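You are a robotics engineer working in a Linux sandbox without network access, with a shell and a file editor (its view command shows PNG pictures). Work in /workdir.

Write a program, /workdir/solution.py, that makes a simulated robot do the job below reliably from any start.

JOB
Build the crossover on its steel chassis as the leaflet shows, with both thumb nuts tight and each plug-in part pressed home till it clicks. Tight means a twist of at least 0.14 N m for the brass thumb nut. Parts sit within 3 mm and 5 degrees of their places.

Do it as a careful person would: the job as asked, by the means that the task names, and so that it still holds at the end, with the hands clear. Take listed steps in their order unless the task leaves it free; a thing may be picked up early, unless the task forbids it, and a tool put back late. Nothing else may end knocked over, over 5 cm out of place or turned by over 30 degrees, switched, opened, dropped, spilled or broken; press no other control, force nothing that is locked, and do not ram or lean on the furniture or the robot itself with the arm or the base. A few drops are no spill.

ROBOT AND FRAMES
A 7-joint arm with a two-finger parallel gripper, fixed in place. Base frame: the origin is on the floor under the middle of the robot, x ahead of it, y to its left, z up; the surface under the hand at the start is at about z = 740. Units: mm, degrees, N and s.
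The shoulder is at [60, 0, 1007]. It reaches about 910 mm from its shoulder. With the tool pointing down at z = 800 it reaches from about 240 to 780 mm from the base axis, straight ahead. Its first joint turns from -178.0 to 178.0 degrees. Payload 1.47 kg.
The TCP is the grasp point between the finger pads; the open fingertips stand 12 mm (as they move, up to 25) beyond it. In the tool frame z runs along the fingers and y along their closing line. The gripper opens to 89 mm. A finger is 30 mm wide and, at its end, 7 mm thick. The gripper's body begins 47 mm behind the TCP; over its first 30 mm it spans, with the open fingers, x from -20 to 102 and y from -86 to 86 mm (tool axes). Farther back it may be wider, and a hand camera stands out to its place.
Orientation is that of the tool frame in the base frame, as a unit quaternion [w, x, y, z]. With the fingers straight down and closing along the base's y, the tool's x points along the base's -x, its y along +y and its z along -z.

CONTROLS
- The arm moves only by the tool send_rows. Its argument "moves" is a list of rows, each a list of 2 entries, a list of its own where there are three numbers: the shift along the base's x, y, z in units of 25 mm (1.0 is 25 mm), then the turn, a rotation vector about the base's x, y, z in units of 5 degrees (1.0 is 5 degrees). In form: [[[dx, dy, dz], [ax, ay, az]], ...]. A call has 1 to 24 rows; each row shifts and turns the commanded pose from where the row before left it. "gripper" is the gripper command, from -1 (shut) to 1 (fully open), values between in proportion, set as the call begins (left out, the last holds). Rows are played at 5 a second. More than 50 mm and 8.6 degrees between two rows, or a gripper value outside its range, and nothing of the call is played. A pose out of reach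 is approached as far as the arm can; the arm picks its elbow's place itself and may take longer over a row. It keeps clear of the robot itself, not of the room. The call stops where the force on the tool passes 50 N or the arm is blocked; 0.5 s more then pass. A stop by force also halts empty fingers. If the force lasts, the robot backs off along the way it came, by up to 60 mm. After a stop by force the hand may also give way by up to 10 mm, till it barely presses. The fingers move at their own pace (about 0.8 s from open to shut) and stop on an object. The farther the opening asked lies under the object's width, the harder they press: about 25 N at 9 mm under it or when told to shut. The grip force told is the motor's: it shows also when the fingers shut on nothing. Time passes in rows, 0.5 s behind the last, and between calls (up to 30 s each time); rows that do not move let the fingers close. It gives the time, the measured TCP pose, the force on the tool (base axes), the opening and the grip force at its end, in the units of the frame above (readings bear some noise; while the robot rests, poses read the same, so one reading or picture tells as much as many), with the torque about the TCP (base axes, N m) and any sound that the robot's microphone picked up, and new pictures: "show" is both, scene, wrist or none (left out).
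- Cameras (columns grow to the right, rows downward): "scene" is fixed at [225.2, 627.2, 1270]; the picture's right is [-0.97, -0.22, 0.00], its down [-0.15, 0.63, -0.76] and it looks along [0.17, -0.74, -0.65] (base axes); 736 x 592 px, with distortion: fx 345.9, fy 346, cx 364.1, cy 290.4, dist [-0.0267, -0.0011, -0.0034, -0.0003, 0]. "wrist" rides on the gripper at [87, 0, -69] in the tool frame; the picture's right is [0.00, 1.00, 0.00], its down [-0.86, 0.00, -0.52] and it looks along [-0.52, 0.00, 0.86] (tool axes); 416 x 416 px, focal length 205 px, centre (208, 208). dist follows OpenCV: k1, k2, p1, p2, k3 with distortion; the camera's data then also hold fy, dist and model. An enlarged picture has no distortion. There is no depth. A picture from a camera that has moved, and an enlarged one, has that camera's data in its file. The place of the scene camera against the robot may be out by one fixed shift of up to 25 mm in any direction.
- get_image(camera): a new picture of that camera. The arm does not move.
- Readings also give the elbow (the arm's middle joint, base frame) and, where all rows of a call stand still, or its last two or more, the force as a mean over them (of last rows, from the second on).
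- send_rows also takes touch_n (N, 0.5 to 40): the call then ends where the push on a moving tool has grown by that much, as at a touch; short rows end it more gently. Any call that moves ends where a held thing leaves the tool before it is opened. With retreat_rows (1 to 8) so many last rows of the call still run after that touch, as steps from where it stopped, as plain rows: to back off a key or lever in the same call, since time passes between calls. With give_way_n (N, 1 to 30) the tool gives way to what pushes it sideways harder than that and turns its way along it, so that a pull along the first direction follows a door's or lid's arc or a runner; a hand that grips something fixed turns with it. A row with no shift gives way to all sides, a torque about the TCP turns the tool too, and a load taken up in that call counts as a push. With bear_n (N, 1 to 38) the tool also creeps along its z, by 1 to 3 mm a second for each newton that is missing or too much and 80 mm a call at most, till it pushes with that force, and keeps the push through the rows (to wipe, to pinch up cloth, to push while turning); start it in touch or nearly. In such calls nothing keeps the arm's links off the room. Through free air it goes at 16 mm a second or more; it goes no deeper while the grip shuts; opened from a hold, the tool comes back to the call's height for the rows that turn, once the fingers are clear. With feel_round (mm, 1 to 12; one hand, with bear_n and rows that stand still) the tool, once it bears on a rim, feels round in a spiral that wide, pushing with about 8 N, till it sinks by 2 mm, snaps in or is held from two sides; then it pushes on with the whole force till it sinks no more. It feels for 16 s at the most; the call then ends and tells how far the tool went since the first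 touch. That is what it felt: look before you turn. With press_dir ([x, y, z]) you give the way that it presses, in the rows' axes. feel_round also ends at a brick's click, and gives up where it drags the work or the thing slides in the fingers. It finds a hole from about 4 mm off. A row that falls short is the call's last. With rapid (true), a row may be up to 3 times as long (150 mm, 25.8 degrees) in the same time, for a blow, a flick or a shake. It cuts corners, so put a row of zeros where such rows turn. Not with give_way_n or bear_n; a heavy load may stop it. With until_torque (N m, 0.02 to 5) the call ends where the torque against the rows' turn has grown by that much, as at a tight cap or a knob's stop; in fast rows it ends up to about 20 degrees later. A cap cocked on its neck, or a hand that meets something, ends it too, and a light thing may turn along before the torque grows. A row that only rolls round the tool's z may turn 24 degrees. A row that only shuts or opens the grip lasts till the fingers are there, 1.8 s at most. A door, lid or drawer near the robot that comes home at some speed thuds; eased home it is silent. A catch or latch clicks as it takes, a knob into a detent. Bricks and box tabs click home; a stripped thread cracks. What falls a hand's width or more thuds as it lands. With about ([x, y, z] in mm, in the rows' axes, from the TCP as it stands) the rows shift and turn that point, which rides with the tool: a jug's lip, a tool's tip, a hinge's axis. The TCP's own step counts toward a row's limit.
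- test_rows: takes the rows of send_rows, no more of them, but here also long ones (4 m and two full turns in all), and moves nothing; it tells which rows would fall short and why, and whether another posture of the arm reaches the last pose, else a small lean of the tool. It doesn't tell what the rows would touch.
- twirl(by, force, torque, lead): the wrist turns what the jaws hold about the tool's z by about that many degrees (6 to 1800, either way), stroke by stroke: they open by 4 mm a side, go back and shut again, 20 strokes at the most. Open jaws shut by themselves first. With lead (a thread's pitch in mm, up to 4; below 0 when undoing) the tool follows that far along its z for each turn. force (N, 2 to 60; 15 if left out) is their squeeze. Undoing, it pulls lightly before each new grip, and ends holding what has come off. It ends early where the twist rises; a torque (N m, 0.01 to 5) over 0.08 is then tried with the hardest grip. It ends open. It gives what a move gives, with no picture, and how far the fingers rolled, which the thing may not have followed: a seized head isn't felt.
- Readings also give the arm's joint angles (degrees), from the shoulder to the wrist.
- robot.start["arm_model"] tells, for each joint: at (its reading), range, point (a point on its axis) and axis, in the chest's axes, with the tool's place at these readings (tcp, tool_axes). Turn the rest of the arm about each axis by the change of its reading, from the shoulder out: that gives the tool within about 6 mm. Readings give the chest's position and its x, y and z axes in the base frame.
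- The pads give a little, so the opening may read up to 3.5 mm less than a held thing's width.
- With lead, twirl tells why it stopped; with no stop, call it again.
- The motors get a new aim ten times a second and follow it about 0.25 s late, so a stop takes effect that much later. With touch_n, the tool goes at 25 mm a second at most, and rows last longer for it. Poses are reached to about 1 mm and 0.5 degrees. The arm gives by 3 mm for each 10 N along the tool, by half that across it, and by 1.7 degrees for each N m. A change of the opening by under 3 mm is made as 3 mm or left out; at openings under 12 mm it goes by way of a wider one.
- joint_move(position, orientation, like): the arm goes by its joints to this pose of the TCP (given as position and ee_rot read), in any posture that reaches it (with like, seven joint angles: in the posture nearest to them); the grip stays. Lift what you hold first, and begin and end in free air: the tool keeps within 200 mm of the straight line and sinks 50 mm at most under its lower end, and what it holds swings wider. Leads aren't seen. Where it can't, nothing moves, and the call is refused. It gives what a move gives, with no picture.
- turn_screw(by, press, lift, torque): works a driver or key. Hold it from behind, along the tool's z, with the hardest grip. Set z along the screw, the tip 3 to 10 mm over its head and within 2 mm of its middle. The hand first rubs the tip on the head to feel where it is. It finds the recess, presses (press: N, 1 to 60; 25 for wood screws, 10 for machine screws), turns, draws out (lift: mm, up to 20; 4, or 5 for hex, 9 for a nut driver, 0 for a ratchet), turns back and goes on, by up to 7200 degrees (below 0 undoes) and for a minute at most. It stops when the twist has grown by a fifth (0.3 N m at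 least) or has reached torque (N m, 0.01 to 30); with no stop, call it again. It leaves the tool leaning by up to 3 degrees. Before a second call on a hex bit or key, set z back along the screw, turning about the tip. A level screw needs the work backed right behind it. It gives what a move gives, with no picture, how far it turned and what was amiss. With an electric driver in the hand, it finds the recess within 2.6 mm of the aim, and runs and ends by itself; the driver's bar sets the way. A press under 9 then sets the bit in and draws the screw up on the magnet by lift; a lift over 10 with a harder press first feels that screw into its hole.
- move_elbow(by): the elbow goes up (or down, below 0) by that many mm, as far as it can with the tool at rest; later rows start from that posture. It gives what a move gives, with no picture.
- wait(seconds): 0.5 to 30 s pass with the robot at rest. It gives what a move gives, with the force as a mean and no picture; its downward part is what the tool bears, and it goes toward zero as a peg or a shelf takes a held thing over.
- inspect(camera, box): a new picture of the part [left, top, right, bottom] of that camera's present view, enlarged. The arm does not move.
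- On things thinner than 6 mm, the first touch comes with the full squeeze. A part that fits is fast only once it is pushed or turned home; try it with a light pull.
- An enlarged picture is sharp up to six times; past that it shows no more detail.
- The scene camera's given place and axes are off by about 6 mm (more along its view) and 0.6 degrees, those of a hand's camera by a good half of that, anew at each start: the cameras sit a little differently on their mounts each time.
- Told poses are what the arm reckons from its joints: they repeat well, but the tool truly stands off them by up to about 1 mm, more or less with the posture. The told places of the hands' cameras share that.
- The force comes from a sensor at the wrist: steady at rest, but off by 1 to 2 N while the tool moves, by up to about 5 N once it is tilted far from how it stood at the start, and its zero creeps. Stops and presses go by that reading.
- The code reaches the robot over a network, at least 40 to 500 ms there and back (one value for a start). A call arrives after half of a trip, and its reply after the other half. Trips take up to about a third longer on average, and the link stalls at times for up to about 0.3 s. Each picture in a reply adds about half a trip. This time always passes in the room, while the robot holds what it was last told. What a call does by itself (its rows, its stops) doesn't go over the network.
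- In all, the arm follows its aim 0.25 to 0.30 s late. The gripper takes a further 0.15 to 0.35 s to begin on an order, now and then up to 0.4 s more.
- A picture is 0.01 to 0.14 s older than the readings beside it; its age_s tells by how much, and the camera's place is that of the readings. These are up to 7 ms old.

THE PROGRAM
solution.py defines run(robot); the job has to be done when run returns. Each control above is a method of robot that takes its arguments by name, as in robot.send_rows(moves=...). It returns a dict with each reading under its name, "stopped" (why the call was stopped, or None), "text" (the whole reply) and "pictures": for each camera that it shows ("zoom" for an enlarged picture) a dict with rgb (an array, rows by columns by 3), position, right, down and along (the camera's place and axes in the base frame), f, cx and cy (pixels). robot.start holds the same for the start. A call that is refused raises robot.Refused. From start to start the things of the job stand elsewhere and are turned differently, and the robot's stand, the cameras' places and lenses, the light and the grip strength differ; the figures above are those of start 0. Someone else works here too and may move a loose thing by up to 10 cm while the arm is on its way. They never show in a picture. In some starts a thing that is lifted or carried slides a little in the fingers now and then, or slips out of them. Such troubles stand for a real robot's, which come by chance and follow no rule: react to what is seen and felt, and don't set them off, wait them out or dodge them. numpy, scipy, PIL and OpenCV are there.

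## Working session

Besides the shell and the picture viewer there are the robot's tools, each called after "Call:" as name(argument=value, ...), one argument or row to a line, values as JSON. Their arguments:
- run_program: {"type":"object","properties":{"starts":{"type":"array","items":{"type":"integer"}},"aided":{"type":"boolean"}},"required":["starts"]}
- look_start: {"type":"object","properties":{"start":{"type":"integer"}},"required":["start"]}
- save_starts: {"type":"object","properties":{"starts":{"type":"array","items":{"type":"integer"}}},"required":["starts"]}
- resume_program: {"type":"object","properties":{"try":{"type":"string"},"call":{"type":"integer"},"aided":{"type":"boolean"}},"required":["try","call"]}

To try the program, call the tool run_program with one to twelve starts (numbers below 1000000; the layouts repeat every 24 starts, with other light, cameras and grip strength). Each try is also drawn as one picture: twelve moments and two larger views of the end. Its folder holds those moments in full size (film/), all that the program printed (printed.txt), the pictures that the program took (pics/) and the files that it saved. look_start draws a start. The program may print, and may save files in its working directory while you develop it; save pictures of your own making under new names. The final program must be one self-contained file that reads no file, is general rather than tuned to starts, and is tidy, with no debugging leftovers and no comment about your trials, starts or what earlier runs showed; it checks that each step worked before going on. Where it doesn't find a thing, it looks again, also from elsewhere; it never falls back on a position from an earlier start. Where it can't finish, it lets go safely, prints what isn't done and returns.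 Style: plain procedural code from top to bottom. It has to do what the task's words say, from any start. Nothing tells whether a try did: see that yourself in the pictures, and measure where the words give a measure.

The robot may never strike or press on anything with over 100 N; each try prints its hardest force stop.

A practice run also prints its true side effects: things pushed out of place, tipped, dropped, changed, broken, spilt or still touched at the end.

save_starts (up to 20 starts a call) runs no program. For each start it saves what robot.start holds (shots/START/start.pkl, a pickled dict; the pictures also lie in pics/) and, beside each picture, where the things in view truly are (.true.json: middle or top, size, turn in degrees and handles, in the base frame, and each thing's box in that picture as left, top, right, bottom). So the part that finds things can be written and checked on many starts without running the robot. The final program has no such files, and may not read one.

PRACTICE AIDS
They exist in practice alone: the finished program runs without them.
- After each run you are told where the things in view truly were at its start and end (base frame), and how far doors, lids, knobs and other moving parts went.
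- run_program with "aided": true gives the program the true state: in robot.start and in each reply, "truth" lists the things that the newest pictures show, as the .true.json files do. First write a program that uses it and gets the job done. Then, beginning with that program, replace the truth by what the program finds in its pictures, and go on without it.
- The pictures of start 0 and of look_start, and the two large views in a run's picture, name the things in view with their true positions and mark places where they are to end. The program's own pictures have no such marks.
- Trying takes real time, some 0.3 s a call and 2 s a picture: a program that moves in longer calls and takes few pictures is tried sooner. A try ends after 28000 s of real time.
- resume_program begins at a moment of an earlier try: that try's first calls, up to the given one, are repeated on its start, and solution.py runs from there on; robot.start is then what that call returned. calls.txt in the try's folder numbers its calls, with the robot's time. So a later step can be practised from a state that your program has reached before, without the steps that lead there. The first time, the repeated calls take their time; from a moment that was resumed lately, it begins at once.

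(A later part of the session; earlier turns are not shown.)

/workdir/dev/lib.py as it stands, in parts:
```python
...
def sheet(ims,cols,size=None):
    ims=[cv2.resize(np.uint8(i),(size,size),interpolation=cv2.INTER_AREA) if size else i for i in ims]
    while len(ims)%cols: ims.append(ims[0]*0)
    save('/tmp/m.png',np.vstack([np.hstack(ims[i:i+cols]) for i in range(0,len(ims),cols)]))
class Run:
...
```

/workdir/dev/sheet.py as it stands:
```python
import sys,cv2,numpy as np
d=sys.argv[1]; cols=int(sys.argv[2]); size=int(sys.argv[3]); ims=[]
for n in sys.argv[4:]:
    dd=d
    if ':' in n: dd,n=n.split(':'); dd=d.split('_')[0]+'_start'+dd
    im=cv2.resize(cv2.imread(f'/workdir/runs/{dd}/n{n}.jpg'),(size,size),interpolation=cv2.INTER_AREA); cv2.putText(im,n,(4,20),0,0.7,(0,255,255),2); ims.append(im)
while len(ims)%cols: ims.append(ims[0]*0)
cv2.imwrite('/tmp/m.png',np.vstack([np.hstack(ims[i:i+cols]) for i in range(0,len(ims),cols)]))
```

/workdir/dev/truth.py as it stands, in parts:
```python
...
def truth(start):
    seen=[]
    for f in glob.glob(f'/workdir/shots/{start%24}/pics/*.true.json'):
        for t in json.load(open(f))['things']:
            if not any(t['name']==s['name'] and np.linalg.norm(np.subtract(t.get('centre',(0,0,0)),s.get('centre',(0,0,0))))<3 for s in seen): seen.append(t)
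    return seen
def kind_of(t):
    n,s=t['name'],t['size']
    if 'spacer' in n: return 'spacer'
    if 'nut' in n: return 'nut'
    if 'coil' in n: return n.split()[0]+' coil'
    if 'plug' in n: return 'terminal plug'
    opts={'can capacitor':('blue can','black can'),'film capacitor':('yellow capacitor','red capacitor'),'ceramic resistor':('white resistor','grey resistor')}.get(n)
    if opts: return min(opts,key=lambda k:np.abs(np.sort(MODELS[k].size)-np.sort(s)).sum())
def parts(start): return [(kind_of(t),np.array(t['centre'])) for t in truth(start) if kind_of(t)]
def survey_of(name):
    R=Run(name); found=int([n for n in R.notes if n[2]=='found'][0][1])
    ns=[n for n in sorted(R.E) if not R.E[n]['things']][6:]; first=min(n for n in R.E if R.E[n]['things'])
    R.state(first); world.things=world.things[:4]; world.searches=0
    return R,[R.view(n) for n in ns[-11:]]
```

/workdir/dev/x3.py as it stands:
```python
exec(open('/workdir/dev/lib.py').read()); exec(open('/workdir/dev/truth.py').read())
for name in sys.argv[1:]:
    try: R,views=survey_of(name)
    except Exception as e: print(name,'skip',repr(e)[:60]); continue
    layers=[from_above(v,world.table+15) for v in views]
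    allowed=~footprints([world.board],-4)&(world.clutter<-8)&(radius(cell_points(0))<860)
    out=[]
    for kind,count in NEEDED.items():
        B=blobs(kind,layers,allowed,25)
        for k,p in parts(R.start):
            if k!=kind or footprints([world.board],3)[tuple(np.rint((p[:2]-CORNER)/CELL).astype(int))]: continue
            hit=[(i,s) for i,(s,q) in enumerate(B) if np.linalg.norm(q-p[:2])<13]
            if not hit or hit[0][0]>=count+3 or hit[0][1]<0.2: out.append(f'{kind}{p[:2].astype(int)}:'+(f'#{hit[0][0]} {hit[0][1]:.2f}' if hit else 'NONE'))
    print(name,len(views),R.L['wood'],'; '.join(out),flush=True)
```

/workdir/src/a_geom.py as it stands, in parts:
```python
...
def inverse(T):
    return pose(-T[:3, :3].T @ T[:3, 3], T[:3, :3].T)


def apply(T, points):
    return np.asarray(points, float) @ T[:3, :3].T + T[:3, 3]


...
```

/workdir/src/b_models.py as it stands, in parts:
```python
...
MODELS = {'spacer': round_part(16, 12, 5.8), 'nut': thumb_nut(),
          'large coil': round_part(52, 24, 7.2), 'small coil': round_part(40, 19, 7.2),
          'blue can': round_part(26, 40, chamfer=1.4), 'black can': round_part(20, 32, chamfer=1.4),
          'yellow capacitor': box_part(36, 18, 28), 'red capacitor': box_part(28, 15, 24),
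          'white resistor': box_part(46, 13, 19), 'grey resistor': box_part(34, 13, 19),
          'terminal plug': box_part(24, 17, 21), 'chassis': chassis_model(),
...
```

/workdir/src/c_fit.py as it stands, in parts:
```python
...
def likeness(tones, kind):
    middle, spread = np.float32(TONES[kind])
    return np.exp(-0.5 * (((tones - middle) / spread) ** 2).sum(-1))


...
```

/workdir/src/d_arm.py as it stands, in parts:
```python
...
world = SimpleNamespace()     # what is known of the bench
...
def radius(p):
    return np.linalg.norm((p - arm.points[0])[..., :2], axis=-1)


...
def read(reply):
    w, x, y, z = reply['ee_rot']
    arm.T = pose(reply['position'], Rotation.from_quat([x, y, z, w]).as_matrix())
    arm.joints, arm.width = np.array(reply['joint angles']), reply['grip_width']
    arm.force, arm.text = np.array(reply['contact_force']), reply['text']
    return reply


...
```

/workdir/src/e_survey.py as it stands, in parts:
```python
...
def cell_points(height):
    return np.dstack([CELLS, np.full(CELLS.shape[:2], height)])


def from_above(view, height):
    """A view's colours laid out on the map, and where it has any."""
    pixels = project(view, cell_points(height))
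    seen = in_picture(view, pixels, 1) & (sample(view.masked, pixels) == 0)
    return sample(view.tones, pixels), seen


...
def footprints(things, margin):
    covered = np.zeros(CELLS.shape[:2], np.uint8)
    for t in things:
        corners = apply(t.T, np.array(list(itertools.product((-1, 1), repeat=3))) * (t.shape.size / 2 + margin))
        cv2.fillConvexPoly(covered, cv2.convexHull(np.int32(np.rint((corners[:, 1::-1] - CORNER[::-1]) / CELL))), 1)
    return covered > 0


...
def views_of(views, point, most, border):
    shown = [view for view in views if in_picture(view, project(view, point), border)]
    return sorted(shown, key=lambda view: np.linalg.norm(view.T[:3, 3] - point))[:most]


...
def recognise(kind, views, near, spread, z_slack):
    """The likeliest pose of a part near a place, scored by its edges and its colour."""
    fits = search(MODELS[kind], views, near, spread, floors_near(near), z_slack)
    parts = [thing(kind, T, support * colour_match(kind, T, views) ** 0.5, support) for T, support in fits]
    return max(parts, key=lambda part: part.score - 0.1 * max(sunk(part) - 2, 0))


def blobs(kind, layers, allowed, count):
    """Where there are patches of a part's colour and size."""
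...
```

```bash
cd /workdir; sed -i "s/n,s=t\['name'\],t\['size'\]/n,s=t['name'],t.get('size')\n    if s is None: return None/" dev/truth.py; export OMP_NUM_THREADS=1 OPENBLAS_NUM_THREADS=1; time (ls runs | grep -E '^01[1-6]' | xargs -P2 -n 17 python3 dev/x3.py | sort)
```

```text
011_start13 11 [0.15 0.23] 
011_start2 11 [0.2  0.24] large coil[ 754 -198]:#14 0.30
011_start5 11 [0.23 0.27] white resistor[ 529 -109]:#8 0.29
011_start7 11 [0.18 0.28] white resistor[ 546 -146]:#4 0.33
012_start0 skip IndexError('list index out of range')
012_start13 skip IndexError('list index out of range')
013_start10 11 [0.2  0.33] 
013_start13 11 [0.15 0.23] 
013_start18 11 [0.2 0.3] white resistor[612 -21]:#7 0.30
013_start7 11 [0.18 0.28] white resistor[ 546 -146]:#4 0.34
014_start12 11 [0.17 0.26] white resistor[ 590 -140]:#7 0.29
014_start2 11 [0.2  0.24] 
014_start4 11 [0.17 0.21] small coil[797 -98]:#9 0.29
015_start0 11 [0.2 0.3] 
015_start1 11 [0.1  0.23] 
015_start10 11 [0.2  0.33] 
015_start11 11 [0.18 0.26] 
015_start13 11 [0.15 0.23] 
015_start18 11 [0.2 0.3] white resistor[612 -21]:#7 0.30
015_start6 11 [0.18 0.24] blue can[670  20]:#0 0.18; white resistor[ 595 -137]:#5 0.34; grey resistor[529 -78]:#24 0.11
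015_start7 11 [0.18 0.28] white resistor[ 546 -146]:#4 0.34
016_start25 11 [0.15 0.23] 
016_start26 11 [0.23 0.3 ] 
016_start27 11 [0.17 0.23] white resistor[541 -75]:#14 0.25
016_start28 11 [0.14 0.23] 
016_start29 11 [0.2  0.27] 
016_start32 11 [0.23 0.33] 
016_start33 11 [0.14 0.21] white resistor[590 -90]:#5 0.32
016_start36 11 [0.28 0.4 ] white resistor[ 590 -140]:#12 0.27; spacer[547 293]:#5 0.17; spacer[663 246]:#10 0.15
016_start38 11 [0.17 0.27] white resistor[ 562 -147]:#6 0.32; terminal plug[ 522 -213]:#0 0.13
016_start39 11 [0.18 0.3 ] white resistor[640 -40]:#6 0.30
016_start40 11 [0.21 0.3 ] white resistor[ 614 -290]:#4 0.35
016_start41 11 [0.18 0.23] 
real	0m38.047s
user	1m12.821s
sys	0m0.525s
```

```bash
cd /workdir; sed -i 's/allowed=~footprints(\[world.board\],-4)/allowed=~footprints([world.chassis],6)\&~footprints([world.board],-4)/' dev/x3.py; export OMP_NUM_THREADS=1 OPENBLAS_NUM_THREADS=1; (ls runs | grep -E '^01[1-6]' | xargs -P2 -n 17 python3 dev/x3.py | sort | grep ':'); python3 - <<'E'
exec(open('/workdir/dev/lib.py').read()); exec(open('/workdir/dev/truth.py').read())
R,views=survey_of('016_start36')
layers=[from_above(v,world.table+15) for v in views]
allowed=~footprints([world.chassis],6)&~footprints([world.board],-4)&(world.clutter<-8)&(radius(cell_points(0))<860)
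print(blobs('spacer',layers,allowed,10))
ims=[]
for i in (2,3,4,5):
    v=views[i]; ims+=[v.rgb,np.dstack([likeness(v.tones,'spacer')*255]*3)]
sheet(ims,4,450)
E
```

```text
011_start5 11 [0.23 0.27] white resistor[ 529 -109]:#4 0.29
011_start7 11 [0.18 0.28] white resistor[ 546 -146]:#4 0.33
013_start18 11 [0.2 0.3] white resistor[612 -21]:#4 0.30
013_start7 11 [0.18 0.28] white resistor[ 546 -146]:#4 0.34
014_start12 11 [0.17 0.26] white resistor[ 590 -140]:#5 0.29
015_start18 11 [0.2 0.3] white resistor[612 -21]:#4 0.30
015_start6 11 [0.18 0.24] blue can[670  20]:#0 0.18; white resistor[ 595 -137]:#4 0.34; grey resistor[529 -78]:#24 0.11
015_start7 11 [0.18 0.28] white resistor[ 546 -146]:#4 0.34
016_start27 11 [0.17 0.23] white resistor[541 -75]:#6 0.25
016_start33 11 [0.14 0.21] white resistor[590 -90]:#4 0.32
016_start36 11 [0.28 0.4 ] white resistor[ 590 -140]:#6 0.27; spacer[547 293]:#5 0.17; spacer[663 246]:#9 0.15
016_start38 11 [0.17 0.27] white resistor[ 562 -147]:#4 0.32; terminal plug[ 522 -213]:#0 0.13
016_start40 11 [0.21 0.3 ] white resistor[ 614 -290]:#4 0.35
[(0.27386119961738586, array([438., 414.])), (0.25645971298217773, array([524., 396.])), (0.21380773186683655, array([876., 228.])), (0.20814019441604614, array([ 588., -156.])), (0.19127529859542847, array([ 590., -130.])), (0.16992096602916718, array([544., 294.])), (0.16494637727737427, array([ 788., -248.])), (0.15099647641181946, array([ 774., -264.])), (0.14834243059158325, array([552., 236.])), (0.14637374877929688, array([662., 244.]))]
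```

View /tmp/m.png

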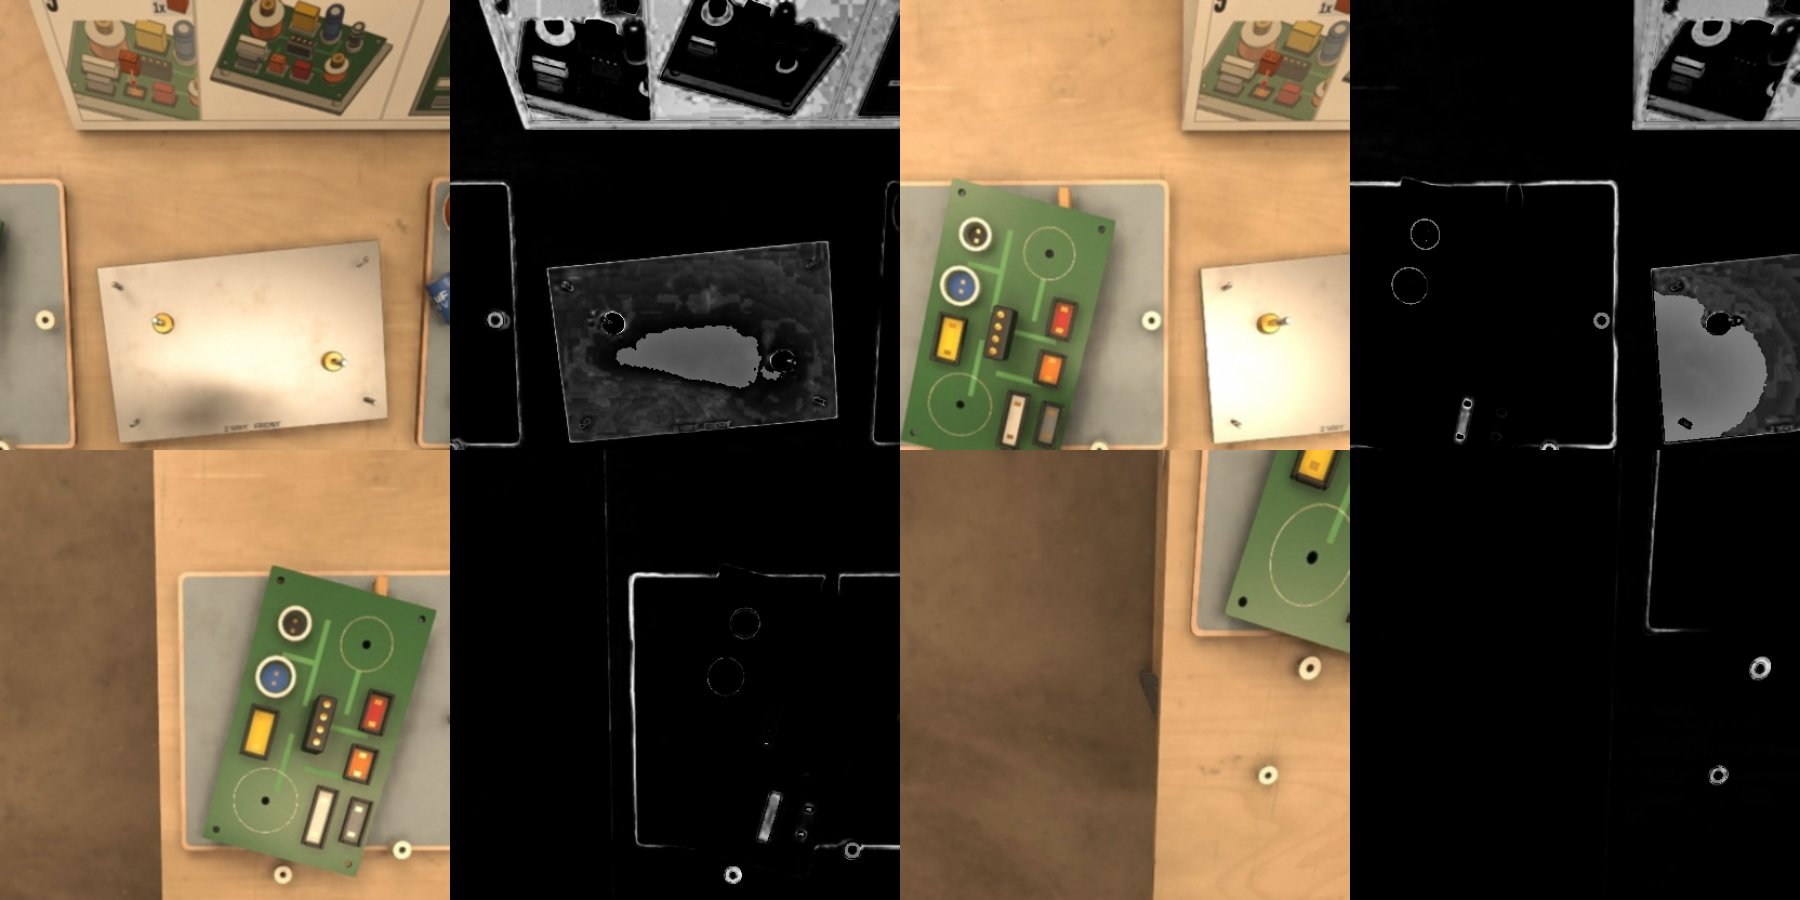

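```bash
cd /workdir; python3 dev/sheet.py 016_start28 4 400 9 10 1 2; python3 - <<'E'
exec(open('/workdir/dev/lib.py').read()); exec(open('/workdir/dev/truth.py').read())
print(parts(28))
R,views=survey_of('016_start28')
layers=[from_above(v,world.table+15) for v in views]
allowed=~footprints([world.chassis],6)&~footprints([world.board],-4)&(world.clutter<-8)&(radius(cell_points(0))<860)
B=blobs('blue can',layers,allowed,4); print(B)
p=np.r_[B[0][1],755]
t=recognise('blue can',views_of(views,p,2,12),p,10.5,0.25); print(t.T[:3,3],t.T[:3,2],t.score,t.support)
E
grep '^\*' runs/016_start38/trace.txt | grep -B3 -A1 'no clear way' | cut -c1-200 | head -24; grep -A6 -B8 -m1 'no clear way' runs/016_start38/trace.txt | cut -c1-260
```

```text
[('spacer', array([513., 455., 746.])), ('spacer', array([530., 388., 746.])), ('spacer', array([564., 432., 754.])), ('large coil', array([754., -14., 760.])), ('small coil', array([797., -98., 754.])), ('nut', array([ 783., -239.,  749.])), ('nut', array([ 651., -245.,  746.])), ('blue can', array([ 802., -162.,  757.])), ('black can', array([ 560., -196.,  758.])), ('yellow capacitor', array([ 630., -124.,  757.])), ('red capacitor', array([ 603., -195.,  755.])), ('white resistor', array([566., -54., 754.])), ('grey resistor', array([ 678., -129.,  754.])), ('terminal plug', array([ 549., -117.,  756.]))]
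[(0.419477254152298, array([ 804., -162.])), (0.17175322771072388, array([ 784., -164.])), (0.15483851730823517, array([ 824., -160.])), (0.054157063364982605, array([ 808., -142.]))]
[ 798.67 -162.84  759.32] [-0.91 -0.23  0.34] 0.32320853282801004 0.341695610568417
* 328 hover nut 0.54 [-0.05 -0.15 -0.00] pic[84]
* 330 grip nut -0.50 [0.61 -0.81 -0.12]
* 337 put nut [444.0 248.4 747.8] 0.55
* 340 SETBACK there is no clear way
* 340 SETBACK there is no clear way
* 340 SETBACK there is no clear way
* 340 SETBACK there is no clear way
* 340 SETBACK there is no clear way
* 340 SETBACK there is no clear way
* 340 SETBACK there is no clear way
* 340 SETBACK there is no clear way
* 340 SETBACK that may not be the nut
334 594.9 send_rows {'moves': 24} p[527.0, 173.6, 852.3] f[-0.6, -0.9, -0.2] m[0.05, -0.06, -0.07] w21.1 j[-62, 49, 70, 124, 8, 41, -61] 
335 597.0 send_rows {'moves': 6} p[444.8, 235.9, 850.6] f[0.0, -0.5, -0.1] m[0.0, 0.0, 0.0] w21.1 j[-73, 66, 78, 146, -2, 18, -93] 
336 600.9 send_rows {'moves': 15, 'touch_n': 8} p[443.6, 236.6, 778.9] f[-0.1, -0.4, 0.2] m[-0.05, -0.01, 0.0] w21.1 j[-66, 71, 66, 143, -6, 13, -99] 
337 602.5 send_rows {'moves': 4, 'touch_n': 3} p[444.1, 236.3, 770.0] f[-0.2, -0.5, 0.2] m[-0.04, -0.03, -0.03] w21.1 j[-65, 72, 65, 142, -6, 13, -100] 
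* 337 put nut [444.0 248.4 747.8] 0.55
338 604.1 send_rows {'moves': 1, 'gripper': -0.21} p[444.0, 236.2, 770.1] f[-0.3, -0.4, 0.4] m[-0.04, -0.03, -0.03] w35.6 j[-65, 72, 65, 142, -6, 13, -100] ['mean force: [-0.29, -0.46, 0.36]']
339 605.8 send_rows {'moves': 4} p[444.2, 235.9, 843.2] f[-0.1, -0.2, 0.1] m[-0.01, -0.02, -0.01] w35.6 j[-72, 66, 76, 146, -4, 18, -92] 
340 608.0 send_rows {'moves': 1, 'gripper': 1.0} p[444.4, 235.9, 843.0] f[-0.4, -0.4, 0.2] m[0.0, -0.04, -0.06] w88.7 j[-72, 66, 76, 146, -4, 18, -92] ['mean force: [-0.31, -0.31, 0.12]']
* 340 SETBACK there is no clear way
* 340 SETBACK there is no clear way
* 340 SETBACK there is no clear way
* 340 SETBACK there is no clear way
* 340 SETBACK there is no clear way
* 340 SETBACK there is no clear way
* 340 SETBACK there is no clear way
```

View /tmp/m.png

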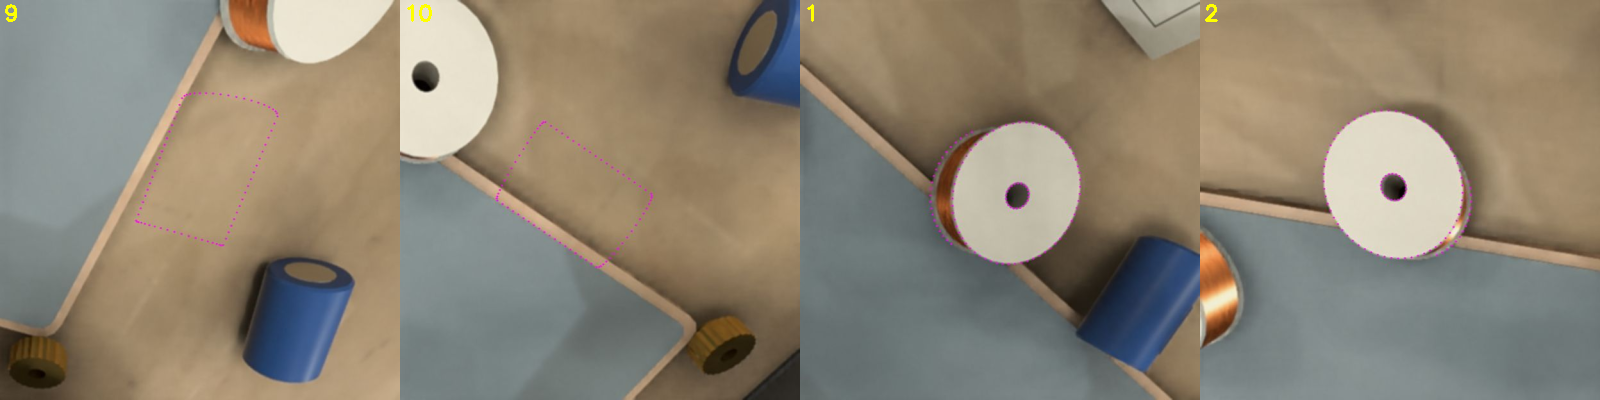

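```bash
cd /workdir; grep -E '^(\* )?3[23][0-9] ' runs/016_start38/trace.txt | cut -c1-250; grep -E '^(\* )?34[1-6] ' runs/016_start38/trace.txt | cut -c1-250; sed -n '325,340p' runs/016_start38/calls.txt | cut -c1-300
```

```text
* 320 home small coil 0.79 [-0.44 0.38 -0.46] 0.16 pic[81]
321 567.3 joint_move {} p[634.8, -266.0, 843.9] f[-0.3, -0.4, -0.3] m[0.06, -0.05, 0.0] w88.7 j[-25, 39, 0, 82, 0, 59, -56] 
323 570.5 joint_move {} p[669.5, -307.9, 843.8] f[-0.4, -0.2, -0.3] m[0.03, -0.08, -0.01] w88.7 j[-27, 51, 0, 61, 0, 68, -22] 
* 324 examine nut 0.46 [707.3 -286.9 749.6] [-0.08 -0.74 0.66] 0.60 pic[82, 83]
* 324 plan nut [-0.08 -0.74 0.66] 16.8 False 62.0 -71.8 20.0
325 573.2 send_rows {'moves': 1, 'gripper': -0.29} p[669.6, -307.8, 843.8] f[-0.4, -0.2, -0.3] m[0.04, -0.07, 0.0] w31.3 j[-27, 51, 0, 61, 0, 68, -22] ['mean force: [-0.34, -0.2, -0.26]']
326 576.5 joint_move {} p[708.4, -276.7, 845.1] f[-0.2, -0.3, -0.6] m[0.02, -0.05, 0.02] w31.3 j[-17, 53, -1, 61, -21, 64, 88] 
327 578.6 send_rows {'moves': 6, 'touch_n': 8} p[708.4, -277.3, 818.0] f[-0.4, -0.4, -0.4] m[0.05, -0.07, 0.02] w31.3 j[-17, 55, -1, 62, -21, 61, 89] 
* 328 hover nut 0.54 [-0.05 -0.15 -0.00] pic[84]
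329 582.5 send_rows {'moves': 12, 'touch_n': 4} p[707.3, -293.1, 775.0] f[0.1, -0.4, -0.3] m[0.04, -0.02, -0.01] w31.3 j[-18, 59, -2, 61, -21, 57, 88] 
330 584.0 send_rows {'moves': 1, 'gripper': -1.0} p[706.9, -292.7, 774.4] f[-0.2, -0.6, -0.5] m[0.04, -0.03, 0.01] w21.1 j[-18, 59, -2, 61, -21, 57, 88] ['mean force: [-0.21, -0.42, -0.48]']
* 330 grip nut -0.50 [0.61 -0.81 -0.12]
331 585.3 send_rows {'moves': 2} p[707.3, -292.9, 790.0] f[-0.1, -0.5, -0.8] m[0.04, -0.03, 0.01] w21.1 j[-18, 58, -2, 61, -21, 58, 88] 
332 587.5 send_rows {'moves': 4} p[707.0, -292.8, 854.0] f[0.2, -0.5, -1.5] m[0.03, 0.01, -0.01] w21.1 j[-18, 54, -2, 58, -19, 65, 85] 
333 588.8 send_rows {'moves': 2} p[707.1, -292.6, 914.9] f[-0.1, -0.5, -1.3] m[0.03, -0.03, 0.01] w21.1 j[-17, 52, -2, 52, -18, 73, 82] 
334 594.9 send_rows {'moves': 24} p[527.0, 173.6, 852.3] f[-0.6, -0.9, -0.2] m[0.05, -0.06, -0.07] w21.1 j[-62, 49, 70, 124, 8, 41, -61] 
335 597.0 send_rows {'moves': 6} p[444.8, 235.9, 850.6] f[0.0, -0.5, -0.1] m[0.0, 0.0, 0.0] w21.1 j[-73, 66, 78, 146, -2, 18, -93] 
336 600.9 send_rows {'moves': 15, 'touch_n': 8} p[443.6, 236.6, 778.9] f[-0.1, -0.4, 0.2] m[-0.05, -0.01, 0.0] w21.1 j[-66, 71, 66, 143, -6, 13, -99] 
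337 602.5 send_rows {'moves': 4, 'touch_n': 3} p[444.1, 236.3, 770.0] f[-0.2, -0.5, 0.2] m[-0.04, -0.03, -0.03] w21.1 j[-65, 72, 65, 142, -6, 13, -100] 
* 337 put nut [444.0 248.4 747.8] 0.55
338 604.1 send_rows {'moves': 1, 'gripper': -0.21} p[444.0, 236.2, 770.1] f[-0.3, -0.4, 0.4] m[-0.04, -0.03, -0.03] w35.6 j[-65, 72, 65, 142, -6, 13, -100] ['mean force: [-0.29, -0.46, 0.36]']
339 605.8 send_rows {'moves': 4} p[444.2, 235.9, 843.2] f[-0.1, -0.2, 0.1] m[-0.01, -0.02, -0.01] w35.6 j[-72, 66, 76, 146, -4, 18, -92] 
341 610.0 send_rows {'moves': 4} p[443.4, 235.5, 1003.6] f[-0.1, -0.4, 0.2] m[0.0, -0.02, -0.01] w88.7 j[-85, 59, 104, 144, 3, 32, -76] 
342 614.2 joint_move {} p[559.5, -337.7, 1110.4] f[-0.1, -0.2, -0.6] m[0.03, -0.06, 0.0] w88.7 j[-43, 9, 4, 90, 17, 62, -44] 
343 615.6 send_rows {'moves': 3} p[561.0, -336.3, 1009.8] f[-0.5, -0.2, -0.5] m[0.04, -0.13, 0.01] w88.7 j[-42, 10, 4, 104, 20, 47, -50] 
345 618.1 send_rows {'moves': 4} p[560.3, -196.8, 1009.5] f[-0.3, -0.2, -0.4] m[0.04, -0.08, 0.01] w88.7 j[-34, -3, 10, 122, 17, 40, -35] 
325 573.2 s send_rows
326 576.5 s joint_move
327 578.6 s send_rows
328 579.0 s inspect
329 582.5 s send_rows
330 584.0 s send_rows
331 585.3 s send_rows
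332 587.5 s send_rows
333 588.8 s send_rows
334 594.9 s send_rows
335 597.0 s send_rows
336 600.9 s send_rows
337 602.5 s send_rows
338 604.1 s send_rows
339 605.8 s send_rows
340 608.0 s send_rows
```

```bash
cd /workdir; for s in 25 26 29 32 33 38 39 40 41; do echo "== $s"; grep '^\*' runs/016_start$s/trace.txt | grep SETBACK | cut -c1-110 | uniq; done; for s in 26 32; do echo == $s; grep '^\*' runs/016_start$s/trace.txt | grep -B9 -A9 'SETBACK the board' | cut -c1-170; done
```

```text
== 25
* 166 SETBACK the fingers did not close on the spacer as they should
* 245 SETBACK a move was cut short: stopped in row 1: the held thing left the tool; the commanded pose is now 
* 260 SETBACK a move was cut short: stopped in row 4: the held thing left the tool; the commanded pose is now 
* 915 SETBACK the terminal plug is no longer there
* 954 SETBACK a swing was cut short: the held thing left the tool; the commanded pose is now the measured one
* 972 SETBACK the fingers did not close on the terminal plug as they should
* 977 SETBACK the terminal plug is not where it was
== 26
* 139 SETBACK a swing was cut short: the held thing left the tool; the commanded pose is now the measured one
* 229 SETBACK a swing was cut short: the held thing left the tool; the commanded pose is now the measured one
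* 295 SETBACK the board does not lie flat on its seat
* 490 SETBACK a move was cut short: stopped in row 4: the held thing left the tool; the commanded pose is now 
* 645 SETBACK the yellow capacitor sits askew in the fingers
== 29
* 100 SETBACK the spacer is no longer there
* 171 SETBACK the spacer sits askew in the fingers
* 187 SETBACK the spacer is not where it was
* 259 SETBACK the spacer sits askew in the fingers
== 32
* 311 SETBACK the board does not lie flat on its seat
* 344 SETBACK the board does not go on
== 33
* 158 SETBACK the fingers did not close on the spacer as they should
* 195 SETBACK the spacer sits askew in the fingers
* 281 SETBACK the spacer is not where it was
== 38
* 340 SETBACK there is no clear way
* 340 SETBACK that may not be the nut
* 395 SETBACK that may not be the nut
== 39
* 96 SETBACK the white resistor is not where it was
* 273 SETBACK the fingers did not close on the spacer as they should
* 279 SETBACK the spacer is not where it was
* 825 SETBACK the fingers did not close on the terminal plug as they should
== 40
* 183 SETBACK a swing was cut short: the held thing left the tool; the commanded pose is now the measured one
* 282 SETBACK the spacer is no longer there
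* 288 SETBACK the spacer is not where it was
* 573 SETBACK a move was cut short: stopped in row 4: the held thing left the tool; the commanded pose is now 
== 41
* 142 SETBACK the spacer is no longer there
* 175 SETBACK the spacer is not where it was
* 602 SETBACK the fingers met something at the red capacitor: stopped in row 12: the force on the tool changed
* 751 SETBACK a move was cut short: stopped in row 1: the held thing left the tool; the commanded pose is now 
== 26
* 270 sight board 0.73 2 [407.6 81.0 744.8] [-0.10 1.14 0.81] 90.2 [0.00 -0.01 1.00] pic[58, 59]
* 270 plan board [0.00 -0.01 1.00] 3.2 True 0 77.2 0.42
* 274 hover board 0.68 [-0.02 -0.72 -0.04] pic[60]
* 276 grip board 0.00 [-0.36 -1.11 0.14]
* 282 hold board 0.75 [-0.36 -0.12 0.96] [-0.01 0.04 -0.14] pic[61]
* 284 down 7.8 [0.52 -0.23] [-0.40 -0.10 -1.80]
* 286 felt -1.11 [-1.98 -1.83] [0.70 -4.8 3.9]
* 287 down -1.11 [-1.88 -1.73] [0.60 -4.9 4.0]
* 295 home board 0.20 [-0.68 -0.32 -0.12] 0.12 pic[62, 63]
* 295 SETBACK the board does not lie flat on its seat
* 299 sight chassis 0.46 42 [614.5 17.5 751.4] [-2.40 -1.14 0.04] 87.8 [0.00 -0.00 1.00] pic[64, 65]
* 303 sight board 0.73 2 [614.6 17.4 767.6] [-2.29 -1.22 0.27] 88.2 [0.01 -0.01 1.00] pic[66, 67]
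* 303 plan board [0.01 -0.01 1.00] 3.3 True 0 86.4 0.52
* 307 hover board 0.75 [0.50 -0.00 -0.01] pic[68]
* 309 grip board 0.00 [-0.00 -0.07 0.43]
* 315 hold board 0.75 [-0.30 -0.04 0.76] [-0.06 0.13 -0.06] pic[69]
* 318 down -0.30 [0.23 0.07] [0.00 0.10 -1.20]
* 325 home board 0.70 [-0.26 0.92 0.05] 0.33 pic[70, 71]
* 329 examine large coil 0.58 [753.3 -197.1 760.2] [-0.00 -0.00 1.00] 0.61 pic[72, 73]
== 32
* 287 sight board 0.74 2 [432.8 308.2 744.3] [0.80 0.03 0.27] -89.9 [-0.00 -0.00 1.00] pic[68, 69]
* 287 plan board [-0.00 -0.00 1.00] 2.94 True 0 50.5 0.24
* 291 hover board 0.63 [-0.43 -0.89 0.03] pic[70]
* 293 grip board 0.00 [-0.41 0.20 0.20]
* 299 hold board 0.64 [0.70 -0.05 -0.09] [0.08 -0.23 0.05] pic[71]
* 301 down 35.2 [0.01 -0.07] [0.00 0.50 -3.1]
* 303 felt -0.32 [-0.49 -0.17] [-5.3 -5.1 4.0]
* 304 down -0.32 [-0.59 -0.27] [1.10 0.30 -0.90]
* 311 home board 0.41 [-0.54 -1.39 2.21] 0.27 pic[72, 73]
* 311 SETBACK the board does not lie flat on its seat
* 315 sight chassis 0.35 42 [647.0 168.3 753.0] [-1.01 -1.14 1.86] 95.2 [0.00 0.00 1.00] pic[74, 75]
* 319 sight board 0.72 2 [647.4 167.8 767.6] [-0.60 -1.63 0.47] -84.9 [0.00 0.00 1.00] pic[76, 77]
* 319 plan board [0.00 0.00 1.00] 3.5 True 0 79.2 0.17
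* 322 hover board 0.67 [0.17 1.59 0.02] pic[78]
* 324 grip board 0.00 [-0.01 -0.53 -0.60]
* 330 hold board 0.62 [-0.67 -0.03 0.26] [0.04 -0.12 0.07] pic[79]
* 335 down 37.2 [-0.01 0.54] [0.70 0.20 -2.70]
* 336 felt 23.4 [3.5 -1.26] [2.40 1.20 -3.3]
* 337 down 23.3 [3.5 -1.16] [1.60 0.70 -3.0]
* 338 felt 10.4 [1.89 -2.66] [1.30 -1.10 -2.10]
* 339 down 10.4 [1.99 -2.66] [1.70 -0.30 -2.60]
* 341 felt 9.7 [2.09 -3.1] [-0.10 -0.50 2.50]
* 342 down 9.7 [1.79 -3.1] [1.00 0.30 -2.60]
* 344 felt 8.9 [-1.11 -2.36] [3.2 1.20 2.30]
* 344 SETBACK the board does not go on
* 349 put board [432.6 308.5 745.2] 1.03
* 356 sight chassis 0.40 42 [642.7 167.8 752.2] [-4.3 -0.58 1.06] -85.1 [-0.00 0.00 1.00] pic[80, 81]
* 360 sight chassis 0.44 42 [643.2 168.4 751.8] [0.54 0.65 0.64] -84.9 [-0.00 0.00 1.00] pic[82, 83]
* 364 sight board 0.56 2 [431.9 307.7 745.4] [-0.67 -0.79 1.43] -89.9 [0.00 0.00 1.00] pic[84, 85]
* 364 plan board [0.00 0.00 1.00] 3.2 True 0 50.5 0.19
* 368 hover board 0.55 [0.14 0.50 -0.05] pic[86]
* 370 grip board 0.00 [0.43 -0.00 0.63]
* 376 hold board 0.65 [0.15 0.00 0.73] [0.04 -0.00 0.07] pic[87]
* 378 down 0.83 [-0.30 -0.15] [1.00 0.10 -2.20]
```

```bash
cd /workdir; for s in 25 29 33 39 40 41; do echo == $s; grep '^\*' runs/016_start$s/trace.txt | grep -B4 -E 'SETBACK.*(askew|did not close|no longer|met some)' | grep -vE ' (home|down|plate) ' | cut -c1-150; done
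```

```text
== 25
* 158 examine spacer 0.57 [623.4 320.6 745.5] [0.00 0.01 1.00] 0.70 pic[39, 40]
* 158 plan spacer [0.00 0.00 1.00] 8.9 True 0 60.2 0.00
* 162 hover spacer 0.93 [-0.02 -0.07 -0.00] pic[41]
* 164 grip spacer -16.0 [0.56 0.25 0.21]
* 166 SETBACK the fingers did not close on the spacer as they should
--
* 906 examine terminal plug 0.31 [669.8 -169.1 757.8] [-0.01 -1.00 0.01] 0.35 pic[195, 196]
* 910 plan terminal plug [0.01 1.00 -0.01] 17.7 False 62.0 102.3 25.4
* 915 hover terminal plug 0.18 [0.80 1.97 -0.00] pic[197]
* 915 SETBACK the terminal plug is no longer there
--
* 964 examine terminal plug 0.27 [592.5 180.6 779.6] [0.00 0.23 0.97] 0.30 pic[204, 205]
* 964 plan terminal plug [-0.00 -0.23 -0.97] 28.3 False 60.1 -97.7 17.2
* 968 hover terminal plug 0.36 [-0.86 -0.21 0.00] pic[206]
* 970 grip terminal plug -17.0 [-0.31 -0.13 -0.47]
* 972 SETBACK the fingers did not close on the terminal plug as they should
== 29
* 92 sight chassis 0.53 2 [572.0 132.9 751.2] [0.72 -1.87 0.65] -154.1 [-0.00 -0.00 1.00] pic[29, 30]
* 96 examine spacer 0.34 [579.8 529.8 754.8] [-0.10 0.03 0.99] 0.44 pic[31, 32]
* 96 plan spacer [-0.10 0.03 0.99] 16.0 False 5.9 -15.1 10.8
* 100 hover spacer 0.10 [0.24 1.41 -0.00] pic[33]
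* 100 SETBACK the spacer is no longer there
--
* 158 plan spacer [-0.10 -0.04 0.99] 2.41 True 0 -9.2 6.0
* 162 hover spacer 0.59 [0.99 0.56 -0.00] pic[50]
* 164 grip spacer -0.80 [0.01 0.27 0.03]
* 171 hold spacer 0.58 [-1.81 -0.06 1.14] [-0.00 -6.6 -0.00] pic[51]
* 171 SETBACK the spacer sits askew in the fingers
--
* 246 plan spacer [0.05 0.10 0.99] 2.40 True 0 8.3 6.3
* 250 hover spacer 0.57 [-0.03 1.23 -0.00] pic[70]
* 252 grip spacer -0.50 [-0.47 -0.11 -0.30]
* 259 hold spacer 0.66 [0.34 0.03 0.45] [0.00 6.8 -0.00] pic[71]
* 259 SETBACK the spacer sits askew in the fingers
== 33
* 150 examine spacer 0.35 [552.0 244.2 746.1] [0.01 -0.02 1.00] 0.49 pic[37, 38]
* 150 plan spacer [0.00 -0.00 1.00] 2.05 True 0 4.6 0.00
* 154 hover spacer 0.85 [-0.11 -1.34 0.00] pic[39]
* 156 grip spacer -16.0 [-0.45 0.30 -0.09]
* 158 SETBACK the fingers did not close on the spacer as they should
--
* 182 plan spacer [-0.01 -0.09 1.00] 2.40 True 0 11.6 5.3
* 186 hover spacer 0.59 [-0.32 0.29 0.00] pic[45]
* 188 grip spacer -0.90 [-0.08 -0.20 0.69]
* 195 hold spacer 0.58 [0.02 -0.02 0.23] [-0.00 -5.8 -0.00] pic[46]
* 195 SETBACK the spacer sits askew in the fingers
== 39
* 265 examine spacer 0.42 [443.8 284.1 746.0] [-0.01 0.01 1.00] 0.49 pic[69, 70]
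* 265 plan spacer [-0.00 0.00 1.00] 2.02 True 0 1.53 0.00
* 269 hover spacer 0.93 [-0.80 0.19 0.00] pic[71]
* 271 grip spacer -16.0 [-0.06 -0.28 0.61]
* 273 SETBACK the fingers did not close on the spacer as they should
--
* 817 examine terminal plug 0.50 [582.9 -155.9 754.2] [-0.21 -0.08 0.97] 0.53 pic[190, 191]
* 817 plan terminal plug [0.21 0.08 -0.97] 28.2 False 61.3 60.5 18.0
* 821 hover terminal plug 0.29 [1.98 2.06 -0.00] pic[192]
* 823 grip terminal plug -17.0 [0.21 -0.06 1.56]
* 825 SETBACK the fingers did not close on the terminal plug as they should
== 40
* 278 examine spacer 0.78 [619.4 235.5 756.0] [-0.85 -0.53 -0.00] 0.84 pic[49, 50]
* 278 plan spacer [-0.85 -0.53 0.00] 26.0 False 0.00 -81.1 0.00
* 282 hover spacer 0.07 [0.28 0.60 0.00] pic[51]
* 282 SETBACK the spacer is no longer there
== 41
* 138 examine spacer 0.65 [499.0 395.2 746.1] [0.01 0.01 1.00] 0.79 pic[23, 24]
* 138 plan spacer [-0.00 -0.00 1.00] 2.05 True 0 -4.6 0.00
* 142 hover spacer 0.03 [0.62 0.19 -0.00] pic[25]
* 142 SETBACK the spacer is no longer there
--
* 596 examine red capacitor 0.60 [675.5 -97.1 755.4] [0.96 -0.27 0.05] 0.63 pic[126, 127]
* 596 plan red capacitor [-0.96 0.27 -0.00] 26.0 False -0.00 -6.5 0.00
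* 600 hover red capacitor 0.77 [0.02 -0.10 -0.00] pic[128]
* 602 SETBACK the fingers met something at the red capacitor: stopped in row 12: the force on the tool changed by as much as was asked; the commanded 
```

```bash
cd /workdir; cat > dev/x4.py <<'E'
exec(open('/workdir/dev/lib.py').read())
import re
for name in sys.argv[1:]:
    R=Run(name); L=[l for l in open(f'/workdir/runs/{name}/trace.txt') if l.startswith('*')]
    for i,l in enumerate(L):
        m=re.match(r'\* (\d+) examine (.+?) ([\d.]+) \[(.+?)\] \[.+?\] ?([\d.]+)?',l)
        if not m: continue
        n=max(k for k in R.E if k<=int(m[1])); p=np.array(m[4].split(),float); on=None
        for k,T,f in R.E[n]['things'][:2]:
            q=apply(inverse(T),p)
            if (np.abs(q[:2])<MODELS[k].size[:2]/2+6).all() and q[2]>0: on=on or k
        if on and float(m[3])>0.2:
            g=[x for x in L[i+1:i+4] if ' grip ' in x or 'SETBACK' in x]
            print(name[:3]+name[9:],m[1],m[2],on,m[3],m[5],p.round(),g[0].strip()[6:50] if g else '')
E
ls runs | grep -E '^01[3-6]' | xargs python3 dev/x4.py
```

```text
0142 117 spacer chassis 0.36 None [682. 120. 758.] grip spacer 0.00 [0.58 0.63 -0.29]
01510 437 nut board 0.47 0.57 [692.  24. 778.] 
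01510 441 nut board 0.55 0.67 [692.  24. 778.] grip nut 0.30 [-0.84 -1.73 -0.10]
01625 964 terminal plug board 0.27 0.30 [592. 181. 780.] grip terminal plug -17.0 [-0.31 -0.13 -0.47]
01627 52 white resistor chassis 0.22 0.25 [544. 195. 762.] 
01627 161 white resistor chassis 0.33 0.37 [538. 336. 775.] 
01628 44 white resistor chassis 0.31 0.40 [692. 285. 775.] 
01636 625 spacer chassis 0.44 0.53 [590. -40. 758.] SETBACK no spacer is to be seen
01639 88 white resistor chassis 0.25 0.32 [783.  68. 762.] 
```

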